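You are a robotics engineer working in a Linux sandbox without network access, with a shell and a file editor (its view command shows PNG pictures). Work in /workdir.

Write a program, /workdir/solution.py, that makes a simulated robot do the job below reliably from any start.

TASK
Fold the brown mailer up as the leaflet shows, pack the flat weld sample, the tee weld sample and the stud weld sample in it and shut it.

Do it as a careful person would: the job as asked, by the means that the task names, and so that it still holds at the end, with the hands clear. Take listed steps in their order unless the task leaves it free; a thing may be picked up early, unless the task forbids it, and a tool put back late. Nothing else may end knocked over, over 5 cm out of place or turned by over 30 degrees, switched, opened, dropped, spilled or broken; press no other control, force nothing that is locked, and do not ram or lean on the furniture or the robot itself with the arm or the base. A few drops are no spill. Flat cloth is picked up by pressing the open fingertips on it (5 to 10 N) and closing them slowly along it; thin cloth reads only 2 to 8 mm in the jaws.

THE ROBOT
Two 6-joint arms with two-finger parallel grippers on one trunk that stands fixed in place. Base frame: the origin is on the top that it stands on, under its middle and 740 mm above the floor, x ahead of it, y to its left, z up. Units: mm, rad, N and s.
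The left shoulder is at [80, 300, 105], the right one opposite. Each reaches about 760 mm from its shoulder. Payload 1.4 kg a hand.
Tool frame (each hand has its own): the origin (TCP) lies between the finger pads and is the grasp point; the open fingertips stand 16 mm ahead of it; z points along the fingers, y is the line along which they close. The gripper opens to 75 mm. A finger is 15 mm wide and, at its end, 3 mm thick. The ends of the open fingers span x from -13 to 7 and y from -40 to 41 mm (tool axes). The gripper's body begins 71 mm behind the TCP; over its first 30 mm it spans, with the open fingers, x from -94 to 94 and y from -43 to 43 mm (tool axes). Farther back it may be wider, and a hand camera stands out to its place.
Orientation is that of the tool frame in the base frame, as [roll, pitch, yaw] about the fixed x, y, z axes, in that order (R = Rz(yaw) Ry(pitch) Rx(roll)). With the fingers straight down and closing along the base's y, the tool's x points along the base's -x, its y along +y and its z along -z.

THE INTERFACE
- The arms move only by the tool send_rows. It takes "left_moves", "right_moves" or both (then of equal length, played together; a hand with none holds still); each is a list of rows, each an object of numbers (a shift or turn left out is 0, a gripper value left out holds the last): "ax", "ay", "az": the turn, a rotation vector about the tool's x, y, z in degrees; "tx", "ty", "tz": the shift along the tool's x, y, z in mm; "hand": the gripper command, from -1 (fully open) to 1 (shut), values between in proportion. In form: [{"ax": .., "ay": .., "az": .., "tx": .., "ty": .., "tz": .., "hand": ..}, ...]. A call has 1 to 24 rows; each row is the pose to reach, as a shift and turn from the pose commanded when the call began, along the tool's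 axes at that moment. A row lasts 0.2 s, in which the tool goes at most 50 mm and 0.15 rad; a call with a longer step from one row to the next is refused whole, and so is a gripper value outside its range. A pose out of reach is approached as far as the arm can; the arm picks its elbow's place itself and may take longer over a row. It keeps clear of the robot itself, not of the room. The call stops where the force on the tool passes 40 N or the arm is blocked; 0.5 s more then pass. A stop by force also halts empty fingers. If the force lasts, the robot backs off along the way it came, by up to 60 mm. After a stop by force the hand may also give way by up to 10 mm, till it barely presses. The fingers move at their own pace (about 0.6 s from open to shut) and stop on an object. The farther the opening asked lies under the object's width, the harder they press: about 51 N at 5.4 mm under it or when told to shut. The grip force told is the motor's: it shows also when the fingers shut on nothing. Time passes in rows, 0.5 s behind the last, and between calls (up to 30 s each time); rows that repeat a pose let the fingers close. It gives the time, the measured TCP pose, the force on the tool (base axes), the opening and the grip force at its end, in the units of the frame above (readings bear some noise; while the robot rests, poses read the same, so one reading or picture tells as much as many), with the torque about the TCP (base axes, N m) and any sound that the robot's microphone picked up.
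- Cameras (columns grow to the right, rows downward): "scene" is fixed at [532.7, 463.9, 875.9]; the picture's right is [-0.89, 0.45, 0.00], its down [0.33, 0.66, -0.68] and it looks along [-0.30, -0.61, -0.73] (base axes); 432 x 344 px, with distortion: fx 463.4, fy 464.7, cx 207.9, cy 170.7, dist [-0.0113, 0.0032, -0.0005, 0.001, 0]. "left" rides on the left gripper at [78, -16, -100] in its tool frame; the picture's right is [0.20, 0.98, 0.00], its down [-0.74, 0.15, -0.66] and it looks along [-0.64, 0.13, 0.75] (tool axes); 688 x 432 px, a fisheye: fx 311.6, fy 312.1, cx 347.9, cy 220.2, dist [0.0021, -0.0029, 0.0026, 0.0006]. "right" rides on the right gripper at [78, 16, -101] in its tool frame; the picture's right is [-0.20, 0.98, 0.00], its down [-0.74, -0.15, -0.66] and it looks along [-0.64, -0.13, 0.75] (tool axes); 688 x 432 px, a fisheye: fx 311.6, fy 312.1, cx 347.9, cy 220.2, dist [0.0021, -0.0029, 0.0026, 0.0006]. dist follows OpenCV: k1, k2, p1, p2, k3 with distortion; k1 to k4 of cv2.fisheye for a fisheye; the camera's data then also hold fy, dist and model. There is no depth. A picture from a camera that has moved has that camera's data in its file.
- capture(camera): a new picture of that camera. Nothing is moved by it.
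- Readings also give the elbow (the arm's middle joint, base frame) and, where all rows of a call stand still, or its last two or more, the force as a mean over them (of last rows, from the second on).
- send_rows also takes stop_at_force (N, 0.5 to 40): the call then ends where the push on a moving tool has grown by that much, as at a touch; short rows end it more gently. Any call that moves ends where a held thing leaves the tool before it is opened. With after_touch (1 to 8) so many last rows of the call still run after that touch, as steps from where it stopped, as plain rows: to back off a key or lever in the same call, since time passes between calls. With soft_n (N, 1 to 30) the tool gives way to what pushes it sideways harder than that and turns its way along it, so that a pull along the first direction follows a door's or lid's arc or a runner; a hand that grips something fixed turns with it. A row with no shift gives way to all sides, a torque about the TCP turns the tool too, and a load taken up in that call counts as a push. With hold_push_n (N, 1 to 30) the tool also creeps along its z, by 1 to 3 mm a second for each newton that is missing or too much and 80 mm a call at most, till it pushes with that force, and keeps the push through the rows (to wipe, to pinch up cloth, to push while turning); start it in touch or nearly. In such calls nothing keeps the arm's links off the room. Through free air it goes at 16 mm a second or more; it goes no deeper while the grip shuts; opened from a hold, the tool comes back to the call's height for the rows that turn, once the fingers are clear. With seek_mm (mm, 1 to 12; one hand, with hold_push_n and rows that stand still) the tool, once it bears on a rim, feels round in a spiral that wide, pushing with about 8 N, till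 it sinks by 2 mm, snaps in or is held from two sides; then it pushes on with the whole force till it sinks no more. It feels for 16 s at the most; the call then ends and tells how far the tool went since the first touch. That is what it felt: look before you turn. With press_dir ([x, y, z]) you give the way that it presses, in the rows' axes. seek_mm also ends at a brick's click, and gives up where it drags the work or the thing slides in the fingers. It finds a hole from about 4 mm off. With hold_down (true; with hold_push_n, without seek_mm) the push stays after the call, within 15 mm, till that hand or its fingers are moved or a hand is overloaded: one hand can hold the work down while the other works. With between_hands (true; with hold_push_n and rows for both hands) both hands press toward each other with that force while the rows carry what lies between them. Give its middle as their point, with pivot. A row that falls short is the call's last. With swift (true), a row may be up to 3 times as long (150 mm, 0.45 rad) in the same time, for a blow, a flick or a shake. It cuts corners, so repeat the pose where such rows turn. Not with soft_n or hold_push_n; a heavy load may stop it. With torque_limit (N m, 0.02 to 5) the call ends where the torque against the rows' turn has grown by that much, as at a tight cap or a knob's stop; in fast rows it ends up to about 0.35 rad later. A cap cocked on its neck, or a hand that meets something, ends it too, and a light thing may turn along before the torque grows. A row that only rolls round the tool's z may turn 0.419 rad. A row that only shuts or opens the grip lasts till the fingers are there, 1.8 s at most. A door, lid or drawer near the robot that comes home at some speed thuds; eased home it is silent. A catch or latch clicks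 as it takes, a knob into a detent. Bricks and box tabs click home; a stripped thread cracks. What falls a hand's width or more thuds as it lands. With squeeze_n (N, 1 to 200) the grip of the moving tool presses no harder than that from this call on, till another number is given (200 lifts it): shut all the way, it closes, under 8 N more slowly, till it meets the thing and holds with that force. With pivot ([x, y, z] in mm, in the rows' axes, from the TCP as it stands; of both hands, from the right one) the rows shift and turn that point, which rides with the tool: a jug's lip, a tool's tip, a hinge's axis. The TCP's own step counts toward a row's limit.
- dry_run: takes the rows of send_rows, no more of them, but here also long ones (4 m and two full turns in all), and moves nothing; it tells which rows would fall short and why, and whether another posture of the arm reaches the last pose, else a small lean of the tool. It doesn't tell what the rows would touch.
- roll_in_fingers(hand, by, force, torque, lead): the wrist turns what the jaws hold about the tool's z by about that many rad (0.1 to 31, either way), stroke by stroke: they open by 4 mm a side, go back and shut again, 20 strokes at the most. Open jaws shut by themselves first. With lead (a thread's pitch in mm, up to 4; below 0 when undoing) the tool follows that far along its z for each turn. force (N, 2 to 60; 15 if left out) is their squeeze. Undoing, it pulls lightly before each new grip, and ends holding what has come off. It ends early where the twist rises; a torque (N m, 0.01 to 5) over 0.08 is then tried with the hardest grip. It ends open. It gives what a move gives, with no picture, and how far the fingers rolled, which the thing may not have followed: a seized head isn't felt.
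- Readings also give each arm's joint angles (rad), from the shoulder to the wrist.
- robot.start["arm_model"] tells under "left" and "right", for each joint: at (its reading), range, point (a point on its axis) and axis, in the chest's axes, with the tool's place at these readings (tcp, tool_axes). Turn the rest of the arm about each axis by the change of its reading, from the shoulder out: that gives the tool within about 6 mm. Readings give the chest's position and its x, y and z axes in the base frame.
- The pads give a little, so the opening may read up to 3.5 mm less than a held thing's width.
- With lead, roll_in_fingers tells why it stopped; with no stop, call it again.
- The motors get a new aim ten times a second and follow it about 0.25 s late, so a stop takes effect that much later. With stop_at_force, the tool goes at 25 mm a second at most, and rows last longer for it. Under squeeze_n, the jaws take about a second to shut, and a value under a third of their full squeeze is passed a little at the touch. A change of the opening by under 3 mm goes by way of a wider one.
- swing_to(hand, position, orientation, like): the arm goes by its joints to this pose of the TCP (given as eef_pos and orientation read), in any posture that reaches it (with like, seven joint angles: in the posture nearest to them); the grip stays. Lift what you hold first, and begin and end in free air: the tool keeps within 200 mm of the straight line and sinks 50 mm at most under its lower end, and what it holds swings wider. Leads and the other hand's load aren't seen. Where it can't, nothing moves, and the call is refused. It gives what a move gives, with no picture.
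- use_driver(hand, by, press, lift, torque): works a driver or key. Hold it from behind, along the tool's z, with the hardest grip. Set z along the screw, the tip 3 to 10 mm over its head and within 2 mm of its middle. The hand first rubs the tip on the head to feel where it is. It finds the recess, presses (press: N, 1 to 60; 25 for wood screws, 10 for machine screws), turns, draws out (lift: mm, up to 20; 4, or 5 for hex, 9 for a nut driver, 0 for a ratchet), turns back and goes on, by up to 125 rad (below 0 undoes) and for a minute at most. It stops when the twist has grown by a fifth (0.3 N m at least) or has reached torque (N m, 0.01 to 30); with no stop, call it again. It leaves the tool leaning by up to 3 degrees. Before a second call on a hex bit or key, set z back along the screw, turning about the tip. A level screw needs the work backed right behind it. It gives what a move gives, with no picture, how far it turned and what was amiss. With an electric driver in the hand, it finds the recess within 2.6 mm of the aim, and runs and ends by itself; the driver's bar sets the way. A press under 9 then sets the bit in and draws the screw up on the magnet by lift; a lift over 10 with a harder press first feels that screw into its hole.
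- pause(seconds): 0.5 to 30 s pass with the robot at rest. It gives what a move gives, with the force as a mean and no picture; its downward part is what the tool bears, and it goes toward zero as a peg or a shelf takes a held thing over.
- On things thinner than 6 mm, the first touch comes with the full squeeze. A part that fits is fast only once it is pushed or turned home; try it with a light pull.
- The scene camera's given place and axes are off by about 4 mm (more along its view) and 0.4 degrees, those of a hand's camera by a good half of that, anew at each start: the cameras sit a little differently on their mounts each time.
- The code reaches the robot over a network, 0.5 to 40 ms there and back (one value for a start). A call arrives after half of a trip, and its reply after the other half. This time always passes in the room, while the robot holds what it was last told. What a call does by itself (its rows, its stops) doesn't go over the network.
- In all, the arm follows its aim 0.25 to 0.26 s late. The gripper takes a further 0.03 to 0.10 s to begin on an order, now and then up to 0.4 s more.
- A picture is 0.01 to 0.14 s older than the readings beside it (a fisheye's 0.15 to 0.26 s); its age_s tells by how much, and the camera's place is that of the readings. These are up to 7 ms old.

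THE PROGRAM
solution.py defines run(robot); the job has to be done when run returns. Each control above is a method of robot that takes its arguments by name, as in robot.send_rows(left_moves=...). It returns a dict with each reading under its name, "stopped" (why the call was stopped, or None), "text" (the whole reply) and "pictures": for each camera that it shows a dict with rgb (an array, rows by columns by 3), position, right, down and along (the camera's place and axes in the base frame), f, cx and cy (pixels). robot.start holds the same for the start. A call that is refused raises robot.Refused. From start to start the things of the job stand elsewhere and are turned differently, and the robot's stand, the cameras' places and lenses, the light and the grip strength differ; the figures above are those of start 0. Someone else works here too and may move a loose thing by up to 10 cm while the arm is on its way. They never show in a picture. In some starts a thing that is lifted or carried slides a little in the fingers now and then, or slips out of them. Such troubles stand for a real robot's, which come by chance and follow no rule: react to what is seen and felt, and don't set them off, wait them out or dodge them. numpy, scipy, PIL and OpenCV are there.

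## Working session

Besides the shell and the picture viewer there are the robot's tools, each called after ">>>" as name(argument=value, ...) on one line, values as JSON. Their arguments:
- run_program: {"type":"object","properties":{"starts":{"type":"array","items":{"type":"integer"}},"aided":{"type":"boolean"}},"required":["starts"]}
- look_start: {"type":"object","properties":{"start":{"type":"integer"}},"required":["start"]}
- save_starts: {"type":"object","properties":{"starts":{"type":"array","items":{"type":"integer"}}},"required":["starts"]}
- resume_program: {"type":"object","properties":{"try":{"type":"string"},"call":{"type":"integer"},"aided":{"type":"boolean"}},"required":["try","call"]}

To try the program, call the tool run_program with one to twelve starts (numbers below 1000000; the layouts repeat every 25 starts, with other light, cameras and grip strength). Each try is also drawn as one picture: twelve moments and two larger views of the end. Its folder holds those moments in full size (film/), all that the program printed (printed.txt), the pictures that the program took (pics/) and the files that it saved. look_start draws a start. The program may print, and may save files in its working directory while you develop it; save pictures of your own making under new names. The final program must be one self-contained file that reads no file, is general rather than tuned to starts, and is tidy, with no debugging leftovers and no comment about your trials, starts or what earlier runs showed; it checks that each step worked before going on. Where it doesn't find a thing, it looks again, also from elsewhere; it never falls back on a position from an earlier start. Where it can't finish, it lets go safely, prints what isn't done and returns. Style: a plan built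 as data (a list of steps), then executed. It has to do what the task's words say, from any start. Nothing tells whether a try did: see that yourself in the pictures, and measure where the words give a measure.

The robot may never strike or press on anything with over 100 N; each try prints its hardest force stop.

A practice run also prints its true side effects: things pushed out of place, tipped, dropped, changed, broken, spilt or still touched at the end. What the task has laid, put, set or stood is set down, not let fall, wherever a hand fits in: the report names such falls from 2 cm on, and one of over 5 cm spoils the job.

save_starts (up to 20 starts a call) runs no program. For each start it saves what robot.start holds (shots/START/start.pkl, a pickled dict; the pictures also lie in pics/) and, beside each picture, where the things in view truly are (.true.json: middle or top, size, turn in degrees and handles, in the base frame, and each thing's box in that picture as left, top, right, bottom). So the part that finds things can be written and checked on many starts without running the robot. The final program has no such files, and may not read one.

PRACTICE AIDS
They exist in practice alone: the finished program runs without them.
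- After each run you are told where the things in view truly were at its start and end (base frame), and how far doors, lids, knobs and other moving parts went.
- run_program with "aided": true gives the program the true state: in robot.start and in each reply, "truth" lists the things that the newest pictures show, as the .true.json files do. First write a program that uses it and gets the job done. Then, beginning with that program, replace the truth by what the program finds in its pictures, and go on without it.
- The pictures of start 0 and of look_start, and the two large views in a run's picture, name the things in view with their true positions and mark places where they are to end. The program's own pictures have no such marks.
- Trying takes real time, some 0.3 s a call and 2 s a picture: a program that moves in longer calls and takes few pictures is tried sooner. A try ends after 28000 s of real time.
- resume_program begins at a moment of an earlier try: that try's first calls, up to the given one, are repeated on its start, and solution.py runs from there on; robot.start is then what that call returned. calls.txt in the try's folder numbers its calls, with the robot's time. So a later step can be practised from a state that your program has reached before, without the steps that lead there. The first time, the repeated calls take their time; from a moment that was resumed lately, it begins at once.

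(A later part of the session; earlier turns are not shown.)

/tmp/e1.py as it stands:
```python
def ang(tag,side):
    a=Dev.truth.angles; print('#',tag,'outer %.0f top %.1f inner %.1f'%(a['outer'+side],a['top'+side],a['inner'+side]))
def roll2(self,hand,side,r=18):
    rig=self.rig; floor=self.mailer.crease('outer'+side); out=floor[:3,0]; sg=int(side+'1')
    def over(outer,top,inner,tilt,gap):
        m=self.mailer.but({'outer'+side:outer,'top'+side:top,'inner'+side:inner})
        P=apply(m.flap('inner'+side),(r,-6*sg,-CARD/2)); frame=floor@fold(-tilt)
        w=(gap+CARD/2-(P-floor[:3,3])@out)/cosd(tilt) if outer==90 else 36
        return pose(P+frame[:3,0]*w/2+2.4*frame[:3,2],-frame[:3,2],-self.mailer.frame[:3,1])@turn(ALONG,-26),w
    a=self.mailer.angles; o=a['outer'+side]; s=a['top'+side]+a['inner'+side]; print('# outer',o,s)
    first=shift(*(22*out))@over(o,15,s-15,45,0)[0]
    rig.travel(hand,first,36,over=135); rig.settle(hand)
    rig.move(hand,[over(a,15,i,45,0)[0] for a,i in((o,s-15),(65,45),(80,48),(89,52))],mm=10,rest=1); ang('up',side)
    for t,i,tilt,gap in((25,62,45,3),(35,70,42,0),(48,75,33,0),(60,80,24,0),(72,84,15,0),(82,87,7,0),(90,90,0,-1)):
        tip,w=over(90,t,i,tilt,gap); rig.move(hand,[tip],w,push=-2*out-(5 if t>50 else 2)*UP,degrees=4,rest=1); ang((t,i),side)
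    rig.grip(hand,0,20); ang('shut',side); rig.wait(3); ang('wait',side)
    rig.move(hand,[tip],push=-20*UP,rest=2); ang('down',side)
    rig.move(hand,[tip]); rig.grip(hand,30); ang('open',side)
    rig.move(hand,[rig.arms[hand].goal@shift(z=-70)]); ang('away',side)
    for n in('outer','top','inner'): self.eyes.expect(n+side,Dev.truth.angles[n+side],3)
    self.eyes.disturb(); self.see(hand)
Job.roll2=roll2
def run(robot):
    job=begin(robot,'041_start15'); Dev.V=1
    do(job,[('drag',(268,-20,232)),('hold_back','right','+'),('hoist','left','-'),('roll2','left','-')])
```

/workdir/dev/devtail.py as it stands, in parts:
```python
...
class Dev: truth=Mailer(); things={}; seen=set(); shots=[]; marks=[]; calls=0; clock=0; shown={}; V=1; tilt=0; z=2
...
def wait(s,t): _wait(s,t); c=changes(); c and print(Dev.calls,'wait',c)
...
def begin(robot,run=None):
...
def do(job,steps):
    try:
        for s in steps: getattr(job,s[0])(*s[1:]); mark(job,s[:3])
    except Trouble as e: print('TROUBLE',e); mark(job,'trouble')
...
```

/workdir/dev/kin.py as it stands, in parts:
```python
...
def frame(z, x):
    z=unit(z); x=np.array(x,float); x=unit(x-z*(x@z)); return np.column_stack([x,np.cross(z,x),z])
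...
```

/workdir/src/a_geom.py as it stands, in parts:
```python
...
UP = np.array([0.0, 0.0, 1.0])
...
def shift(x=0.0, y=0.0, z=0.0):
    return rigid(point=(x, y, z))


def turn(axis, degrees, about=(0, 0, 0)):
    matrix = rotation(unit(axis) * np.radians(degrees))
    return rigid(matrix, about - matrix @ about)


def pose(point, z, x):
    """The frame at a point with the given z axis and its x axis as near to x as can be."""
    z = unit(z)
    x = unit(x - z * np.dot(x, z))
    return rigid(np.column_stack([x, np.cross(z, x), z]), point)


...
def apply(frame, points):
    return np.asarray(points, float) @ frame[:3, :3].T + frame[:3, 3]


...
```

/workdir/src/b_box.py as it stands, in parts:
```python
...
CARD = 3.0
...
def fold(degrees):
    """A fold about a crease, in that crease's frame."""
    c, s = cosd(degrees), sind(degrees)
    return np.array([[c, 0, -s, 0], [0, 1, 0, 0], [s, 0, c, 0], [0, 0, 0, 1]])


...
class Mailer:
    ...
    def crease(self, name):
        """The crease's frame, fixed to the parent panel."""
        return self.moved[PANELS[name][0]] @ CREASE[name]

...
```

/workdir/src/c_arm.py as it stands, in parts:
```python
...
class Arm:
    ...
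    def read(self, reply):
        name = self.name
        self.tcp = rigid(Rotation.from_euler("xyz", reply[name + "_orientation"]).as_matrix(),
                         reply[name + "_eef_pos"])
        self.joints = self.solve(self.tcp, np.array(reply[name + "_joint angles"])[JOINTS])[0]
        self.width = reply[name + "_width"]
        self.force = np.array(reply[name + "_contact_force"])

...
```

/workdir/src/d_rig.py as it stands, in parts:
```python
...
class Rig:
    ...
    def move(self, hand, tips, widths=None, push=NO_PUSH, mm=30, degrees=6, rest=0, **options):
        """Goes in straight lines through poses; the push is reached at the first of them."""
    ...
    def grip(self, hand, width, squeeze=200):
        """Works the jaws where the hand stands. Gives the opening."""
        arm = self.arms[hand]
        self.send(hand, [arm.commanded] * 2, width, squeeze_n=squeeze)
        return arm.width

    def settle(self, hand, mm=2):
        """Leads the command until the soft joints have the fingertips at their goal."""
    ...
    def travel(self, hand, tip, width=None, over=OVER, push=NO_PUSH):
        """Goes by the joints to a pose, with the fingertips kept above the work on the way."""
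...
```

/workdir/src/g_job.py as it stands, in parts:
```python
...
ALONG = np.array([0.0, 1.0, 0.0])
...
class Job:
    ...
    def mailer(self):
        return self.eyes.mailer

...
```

>>> resume_program(try="041_start15", call=393, aided=true)

```text
start 15: the program ran to its end; ended at 834 s after 76 calls; force stops 0; side effects: post box right back ear is still touched; picture: runs/042_start15/film.png
truly, at the start (base frame, mm): brown mailer middle [292.0, 229.0, 2.0], turned 105.0 degrees; flat weld sample middle [313.0, 585.0, 9.0], turned 17.0 degrees; brown mailer inside top [288.0, 228.0, 3.0], turned 105.0 degrees; tee weld sample middle [203.0, 625.0, 9.0], turned -74.0 degrees; stud weld sample middle [-4.0, 506.0, 11.0], turned -16.0 degrees; brown mailer front wall middle [371.0, 251.0, 2.0], turned to 0.0 degrees (shut 90.0, open 0.0); brown mailer right front ear middle [342.0, 354.0, 2.0], turned to -0.0 degrees (shut 90.0, open 0.0); brown mailer right outer wall middle [261.0, 344.0, 2.0], turned to -0.0 degrees (shut 90.0, open 0.0); brown mailer left front ear middle [398.0, 147.0, 2.0], turned to -0.0 degrees (shut 90.0, open 0.0); brown mailer right wall top middle [252.0, 377.0, 2.0], turned to -0.0 degrees (shut 90.0, open 0.0); brown mailer right inner wall middle [243.0, 408.0, 2.0], turned to -0.0 degrees (shut 90.0, open 0.0); brown mailer left outer wall middle [324.0, 114.0, 2.0], turned to -0.0 degrees (shut 90.0, open 0.0); brown mailer back wall middle [213.0, 207.0, 2.0], turned to -0.0 degrees (shut 90.0, open 0.0); brown mailer right back ear middle [186.0, 312.0, 2.0], turned to 0.0 degrees (shut 90.0, open 0.0); brown mailer left wall top middle [333.0, 82.0, 2.0], turned to -0.0 degrees (shut 90.0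, open 0.0); brown mailer left back ear middle [243.0, 104.0, 2.0], turned to 0.0 degrees (shut 90.0, open 0.0)
truly, at the end (base frame, mm): brown mailer middle [261.0, -13.0, 3.0], turned -126.0 degrees; flat weld sample middle [313.0, 585.0, 9.0], turned 17.0 degrees; brown mailer inside top [264.0, -16.0, 4.0], turned -126.0 degrees; tee weld sample middle [203.0, 625.0, 9.0], turned -74.0 degrees; stud weld sample middle [-4.0, 506.0, 11.0], turned -16.0 degrees; brown mailer right back ear middle [232.0, -103.0, 31.0], turned to 80.3 degrees (shut 90.0, open 0.0); brown mailer right front ear middle [186.0, -64.0, 31.0], turned to 90.6 degrees (shut 90.0, open 0.0); brown mailer right outer wall middle [190.0, -109.0, 2.0], turned to 1.0 degrees (shut 90.0, open 0.0); brown mailer right wall top middle [170.0, -136.0, 3.0], turned to 18.3 degrees (shut 90.0, open 0.0); brown mailer right inner wall middle [163.0, -146.0, 32.0], turned to 53.2 degrees (shut 90.0, open 0.0); brown mailer right lid wing middle [245.0, -127.0, 112.0], turned to 1.1 degrees (shut 90.0, open 0.0); brown mailer back wall middle [302.0, -44.0, 33.0], turned to 88.8 degrees (shut 90.0, open 0.0); brown mailer left inner wall middle [319.0, 66.0, 70.0], turned to 77.0 degrees (shut 90.0, open 0.0); brown mailer left lid wing middle [363.0, 33.0, 115.0], turned to -1.5 degrees (shut 90.0, open 0.0); brown mailer front wall middle [218.0, 18.0, 33.0], turned to 88.1 degrees (shut 90.0, open 0.0); brown mailer lid middle [304.0, -47.0, 114.0], turned to -1.4 degrees (shut 90.0, open 0.0)
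truly, parts that move: brown mailer front wall turns from 90 (shut) to 0 (open) degrees: 0 at the start, 0 to 90.2 on the way, 88.1 at the end; brown mailer right front ear turns from 90 (shut) to 0 (open) degrees: -0 at the start, -0 to 91.1 on the way, 90.6 at the end; brown mailer right outer wall turns from 90 (shut) to 0 (open) degrees: -0 at the start, -0.9 to 5.1 on the way, 1 at the end; brown mailer left front ear turns from 90 (shut) to 0 (open) degrees: -0 at the start, -0 to 91.6 on the way, 88.8 at the end; brown mailer right wall top turns from 90 (shut) to 0 (open) degrees: -0 at the start, -0 to 36.1 on the way, 18.3 at the end; brown mailer right inner wall turns from 90 (shut) to 0 (open) degrees: -0 at the start, -0 to 96.3 on the way, 53.2 at the end; brown mailer left outer wall turns from 90 (shut) to 0 (open) degrees: -0 at the start, -1.7 to 90.5 on the way, 87.5 at the end; brown mailer back wall turns from 90 (shut) to 0 (open) degrees: -0 at the start, -0 to 88.8 on the way, 88.8 at the end
```

```bash
cd /workdir; dev/s 50 | grep -v arm_model
```

```text
--- 042_start15
400 l 26,-53,40 e 0,0,1 F 6,5,0 w3.0 front=90 
403 l 26,-52,40 e 0,-1,1 F -5,3,6 w2.6 M261,-11,159 
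410 look r 359/442 d -2,0,0 
412 r 26,-51,40 e -1,-2,3 F 1,1,2 w3.0 M261,-9,159 
415 r 27,-54,40 e -2,0,4 F -7,-1,4 w2.6 M271,-22,-130 
== 417 ('drag', (268, -20, 232)) t=758
421 look r 345/385 d -2,1,0 
426 r 89,33,32 e -4,-8,0 F 3,-3,12 w2.0 M261,-12,-128 back=88 
427 r 95,34,32 e -4,-9,-2 F 1,-6,19 w2.0 be+=79 
== 427 ('hold_back', 'right', '+') t=773
431 look l 256/312 d -1,0,0 
433 l -168,-13,36 e 8,1,-1 F 3,2,1 w2.6 M263,-11,-129 top-=18 inner-=70 
434 l -154,-11,36 e -1,1,0 F -2,5,1 w2.6 inner-=72 
436 l -85,-13,103 e 4,2,-1 F -3,-3,-4 w2.6 outer-=90 top-=10 inner-=-3 
438 l -121,-10,92 e -2,-1,-1 F 0,5,2 w2.6 outer-=56 top-=15 inner-=23 
439 l -121,-10,92 e 0,-1,0 F 1,-2,-1 w49.5 outer-=50 
442 look l 325/396 d -2,0,0 top-:20/15 inner-:20/23 
== 442 ('hoist', 'left', '-') t=797
# outer 48.65180363610893 39.75283367449387
448 l -86,-6,67 e 1,-1,0 F -5,4,1 w35.6 M262,-12,-127 outer-=90 top-=25 inner-=43 
# up outer 90 top 24.6 inner 42.6
449 l -81,-6,60 e 4,-3,2 F -4,1,4 w35.6 top-=28 inner-=56 
# (25, 62) outer 90 top 28.1 inner 55.8
450 l -81,-1,56 e 3,-3,1 F -5,3,3 w31.7 M259,-12,-125 top-=31 inner-=69 
# (35, 70) outer 90 top 31.0 inner 68.7
451 l -83,-1,53 e 4,-3,0 F -2,0,2 w25.1 be+=81 top-=33 inner-=94 
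# (48, 75) outer 90 top 33.4 inner 93.5
452 l -84,1,51 e 4,-4,-3 F -2,4,1 w22.4 M257,-13,-124 top-=30 inner-=112 
# (60, 80) outer 89 top 30.1 inner 112.3
454 l -86,-1,49 e 5,-7,-3 F 0,-3,0 w15.2 top-=27 inner-=133 
# (72, 84) outer 90 top 27.0 inner 133.2
457 l -88,-1,48 e 7,-8,-4 F 1,3,2 w13.9 M257,-15,-125 top-=32 inner-=131 
# (82, 87) outer 90 top 32.1 inner 131.1
458 l -91,-1,47 e 7,-7,-4 F -3,-4,0 w10.6 top-=45 inner-=127 
# (90, 90) outer 90 top 45.4 inner 127.1
459 l -90,-2,47 e 7,-6,-5 F -1,-4,-1 w10.2 top-=48 
# shut outer 90 top 48.1 inner 125.8
460 wait top-=52 inner-=124
# wait outer 90 top 51.7 inner 123.9
461 l -90,-2,47 e 5,-9,-7 F 2,6,12 w9.2 top-=54 
# down outer 90 top 54.2 inner 122.7
462 l -85,-6,47 e 2,-2,-3 F 1,7,-1 w8.2 M261,-13,-127 top-=56 
463 l -86,-7,47 e 3,-1,-1 F 1,5,0 w30.4 fe-=89 outer-=88 top-=40 inner-=108 
# open outer 88 top 39.9 inner 108.2
464 l -87,-34,110 e 2,5,0 F -1,1,-3 w30.4 top-=29 inner-=77 
# away outer 88 top 29.4 inner 77.1
466 look l FAILED 243/360 d -1,2,-2 back ear+:77/80 
469 look l FAILED 171/353 d -1,2,-2 back ear+:77/80 
TROUBLE the mailer isn't where it was
== 469 trouble t=834
```

```bash
cd /workdir
python3 - <<'E'
s=open('/tmp/e1.py').read()
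a=s.index('def roll2'); b=s.index("    rig.move(hand,[tip]); rig.grip(hand,30)")
s=s[:a]+'''def roll2(self,hand,side,w=12.5):
    rig=self.rig; floor=self.mailer.crease('outer'+side); out=floor[:3,0]; sg=int(side+'1')
    def fork(outer,height,tilt):
        Q=apply(floor@fold(outer),(height,-6*sg,-CARD/2)); frame=floor@fold(-tilt)
        return pose(Q-frame[:3,0]*w/2+2.4*frame[:3,2],-frame[:3,2],-self.mailer.frame[:3,1])@turn(ALONG,-26)
    o=self.mailer.angles['outer'+side]
    first=shift(*(30*out))@fork(o,62,45)
    rig.travel(hand,first,w,over=135); rig.settle(hand)
    rig.move(hand,[fork(a,62,45) for a in (o,62,72,82,90)],mm=10,rest=1); ang('up',side); rig.settle(hand); ang('settled',side)
    for v,tilt,fd in((60,45,3),(57,35,7),(55,25,9),(53,15,9),(50,8,9),(45,3,7),(38,0,5),(30,0,5)):
        tip=fork(90,v,tilt); rig.move(hand,[tip],push=-1.5*out-fd*UP,degrees=4,rest=1); ang((v,tilt),side)
    rig.grip(hand,0,10); ang('shut',side); rig.wait(2); ang('wait',side)
    rig.move(hand,[shift(z=-5)@tip],push=-15*UP,rest=2); ang('down',side)
    rig.grip(hand,0,25); ang('shut',side)
'''+s[b:]
s=s[:s.index('def run')]+'''def run(robot):
    job=begin(robot,'042_start15'); Dev.V=2
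    do(job,[('roll2','left','-')])
'''
open('/tmp/e1.py','w').write(s)
E
dev/mk2 < /tmp/e1.py;  dev/fake2 15 042_start15 442 2>&1 | grep -v "outer"; grep "^44[12] " runs/042_start15/calls.txt
```

```text
460 ('roll2', 'left', '-') t=820 pics=1 {'gap': 34, 'pole': 177, 'table': 45, 'short': 0}
441 797.3 s pause
442 797.3 s capture
```

>>> resume_program(try="042_start15", call=442, aided=true)

```text
start 15: the program ran to its end; ended at 832 s after 26 calls; force stops 0; side effects: post box right back ear is still touched; picture: runs/043_start15/film.png
truly, at the start (base frame, mm): brown mailer middle [292.0, 229.0, 2.0], turned 105.0 degrees; flat weld sample middle [313.0, 585.0, 9.0], turned 17.0 degrees; brown mailer inside top [288.0, 228.0, 3.0], turned 105.0 degrees; tee weld sample middle [203.0, 625.0, 9.0], turned -74.0 degrees; stud weld sample middle [-4.0, 506.0, 11.0], turned -16.0 degrees; brown mailer front wall middle [371.0, 251.0, 2.0], turned to 0.0 degrees (shut 90.0, open 0.0); brown mailer right front ear middle [342.0, 354.0, 2.0], turned to -0.0 degrees (shut 90.0, open 0.0); brown mailer right outer wall middle [261.0, 344.0, 2.0], turned to -0.0 degrees (shut 90.0, open 0.0); brown mailer left front ear middle [398.0, 147.0, 2.0], turned to -0.0 degrees (shut 90.0, open 0.0); brown mailer right wall top middle [252.0, 377.0, 2.0], turned to -0.0 degrees (shut 90.0, open 0.0); brown mailer right inner wall middle [243.0, 408.0, 2.0], turned to -0.0 degrees (shut 90.0, open 0.0); brown mailer left outer wall middle [324.0, 114.0, 2.0], turned to -0.0 degrees (shut 90.0, open 0.0); brown mailer back wall middle [213.0, 207.0, 2.0], turned to -0.0 degrees (shut 90.0, open 0.0); brown mailer right back ear middle [186.0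, 312.0, 2.0], turned to 0.0 degrees (shut 90.0, open 0.0); brown mailer left wall top middle [333.0, 82.0, 2.0], turned to -0.0 degrees (shut 90.0, open 0.0); brown mailer left back ear middle [243.0, 104.0, 2.0], turned to 0.0 degrees (shut 90.0, open 0.0)
truly, at the end (base frame, mm): brown mailer middle [256.0, -15.0, 2.0], turned -124.0 degrees; flat weld sample middle [313.0, 585.0, 9.0], turned 17.0 degrees; tee weld sample middle [203.0, 625.0, 9.0], turned -74.0 degrees; brown mailer right back ear middle [232.0, -104.0, 31.0], turned to 82.6 degrees (shut 90.0, open 0.0); brown mailer right front ear middle [184.0, -69.0, 31.0], turned to 90.6 degrees (shut 90.0, open 0.0); brown mailer right outer wall middle [190.0, -114.0, 2.0], turned to 0.9 degrees (shut 90.0, open 0.0); brown mailer left inner wall middle [311.0, 67.0, 69.0], turned to 74.0 degrees (shut 90.0, open 0.0); brown mailer left front ear middle [279.0, 72.0, 32.0], turned to 89.1 degrees (shut 90.0, open 0.0); brown mailer right wall top middle [171.0, -142.0, 3.0], turned to 18.3 degrees (shut 90.0, open 0.0); brown mailer right inner wall middle [164.0, -152.0, 33.0], turned to 53.2 degrees (shut 90.0, open 0.0); brown mailer left wall top middle [327.0, 90.0, 54.0], turned to 31.0 degrees (shut 90.0, open 0.0); brown mailer right lid wing middle [244.0, -127.0, 112.0], turned to 1.1 degrees (shut 90.0, open 0.0); brown mailer left lid wing middle [355.0, 37.0, 114.0], turned to 0.2 degrees (shut 90.0, open 0.0); brown mailer left outer wall middle [316.0, 74.0, 27.0], turned to 51.9 degrees (shut 90.0, open 0.0); brown mailer back wall middle [299.0, -44.0, 33.0], turned to 89.3 degrees (shut 90.0, open 0.0); brown mailer front wall middle [212.0, 14.0, 32.0], turned to 88.1 degrees (shut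 90.0, open 0.0)
truly, parts that move: brown mailer front wall turns from 90 (shut) to 0 (open) degrees: 0 at the start, 0 to 90.2 on the way, 88.1 at the end; brown mailer right front ear turns from 90 (shut) to 0 (open) degrees: -0 at the start, -0 to 90.7 on the way, 90.6 at the end; brown mailer right outer wall turns from 90 (shut) to 0 (open) degrees: -0 at the start, -0 to 1.7 on the way, 0.9 at the end; brown mailer left front ear turns from 90 (shut) to 0 (open) degrees: -0 at the start, -0 to 92.1 on the way, 89.1 at the end; brown mailer right wall top turns from 90 (shut) to 0 (open) degrees: -0 at the start, -0 to 18.4 on the way, 18.3 at the end; brown mailer right inner wall turns from 90 (shut) to 0 (open) degrees: -0 at the start, -0 to 53.4 on the way, 53.2 at the end; brown mailer left outer wall turns from 90 (shut) to 0 (open) degrees: -0 at the start, -1.7 to 90.5 on the way, 51.9 at the end; brown mailer back wall turns from 90 (shut) to 0 (open) degrees: -0 at the start, -0 to 89.3 on the way, 89.3 at the end
```

```bash
cd /workdir; dev/s 50 | grep -v arm_model
```

```text
--- 043_start15
443 l -156,-7,135 e -3,-3,-3 F 2,-2,-1 w12.5 
444 l -156,-7,53 e 1,-5,2 F 0,0,2 w12.5 
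445 l -156,-7,53 e -1,1,-2 F 4,-5,1 w12.5 
446 l -157,-8,53 e -1,2,-1 F 1,0,-1 w12.5 
447 l -157,-8,53 e -1,2,0 F 0,-1,-2 w12.5 
448 l -86,-8,70 e -4,0,-2 F -10,2,2 w12.2 outer-=90 top-=27 
# up outer 90 top 26.7 inner 23.3
449 l -87,-8,70 e -3,1,-2 F -7,-4,2 w12.2 M262,-13,-128 
450 l -87,-9,70 e -3,2,-2 F -5,-8,1 w12.2 
451 l -88,-7,70 e -1,1,-1 F -3,-7,1 w12.5 
# settled outer 90 top 27.5 inner 24.3
452 l -89,-4,68 e 4,-1,1 F -3,-1,4 w12.5 M260,-14,-126 inner-=38 
# (60, 45) outer 90 top 27.6 inner 37.5
453 l -88,-4,64 e 5,-2,1 F -4,-1,7 w12.5 be-=92 top-=40 inner-=73 
# (57, 35) outer 90 top 39.7 inner 73.2
454 l -88,-4,61 e 5,-5,-2 F -3,-3,6 w11.9 top-=44 inner-=108 
# (55, 25) outer 90 top 44.1 inner 108.5
455 l -88,-1,58 e 6,-9,-4 F -3,2,4 w11.6 M258,-14,-125 be+=81 top-=38 inner-=124 
# (53, 15) outer 90 top 38.4 inner 123.7
456 l -88,0,55 e 7,-11,-4 F -2,1,4 w16.2 be-=90 top-=34 inner-=119 
# (50, 8) outer 90 top 34.0 inner 119.4
457 l -88,2,49 e 7,-14,-5 F -4,-4,2 w12.2 M256,-14,-124 top-=38 inner-=129 
# (45, 3) outer 90 top 38.2 inner 128.8
458 l -88,2,42 e 12,-13,-4 F -1,-2,4 w24.8 top-=35 inner-=117 
# (38, 0) outer 90 top 34.6 inner 116.7
459 l -89,1,34 e 7,-13,-2 F -6,-6,9 w11.9 top-=49 inner-=125 
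# (30, 0) outer 90 top 48.9 inner 124.8
460 l -89,1,34 e 8,-13,-4 F -3,3,7 w12.2 
# shut outer 90 top 48.0 inner 125.0
461 wait top-=53
# wait outer 90 top 53.0 inner 123.1
462 l -89,1,29 e 6,-15,-6 F -2,1,10 w9.9 top-=57 inner-=121 
# down outer 90 top 57.1 inner 121.2
463 l -89,1,29 e 6,-15,-7 F -2,-1,10 w8.9 
# shut outer 90 top 58.8 inner 120.7
464 l -88,-1,34 e 5,-10,-7 F 0,2,-9 w8.9 top-=59 
465 l -88,-2,34 e 11,-8,-3 F 0,0,-3 w30.0 M258,-15,-125 fe-=89 outer-=88 top-=44 inner-=109 
# open outer 88 top 44.0 inner 108.9
466 l -91,-29,97 e 12,2,-2 F 1,1,-3 w30.0 M256,-15,-124 outer-=52 top-=31 inner-=74 
# away outer 52 top 31.0 inner 74.0
468 look l 281/349 d -1,3,-1 back ear+:76/83 
== 468 ('roll2', 'left', '-') t=832
```

```bash
cd /workdir; ls; ls src dev; wc -l src/*.py
```

```text
__pycache__
dev
pics
runs
shots
solution.py
src
start0
dev:
body.py
cam.py
cheat.py
devtail.py
ed.py
expR.py
fake
fake2
fit0.py
fit1.py
free028.pkl
geo.py
geo2.py
kfit.py
kin.py
last
lib0.py
lift_back.txt
log
mk
mk2
mont
off.py
ol.py
s
truepic.py

src:
a_geom.py
b_box.py
c_arm.py
d_rig.py
e_view.py
f_eyes.py
g_job.py
h_pack.py
   90 src/a_geom.py
   91 src/b_box.py
  139 src/c_arm.py
  204 src/d_rig.py
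   68 src/e_view.py
  397 src/f_eyes.py
  344 src/g_job.py
   21 src/h_pack.py
 1354 total
```

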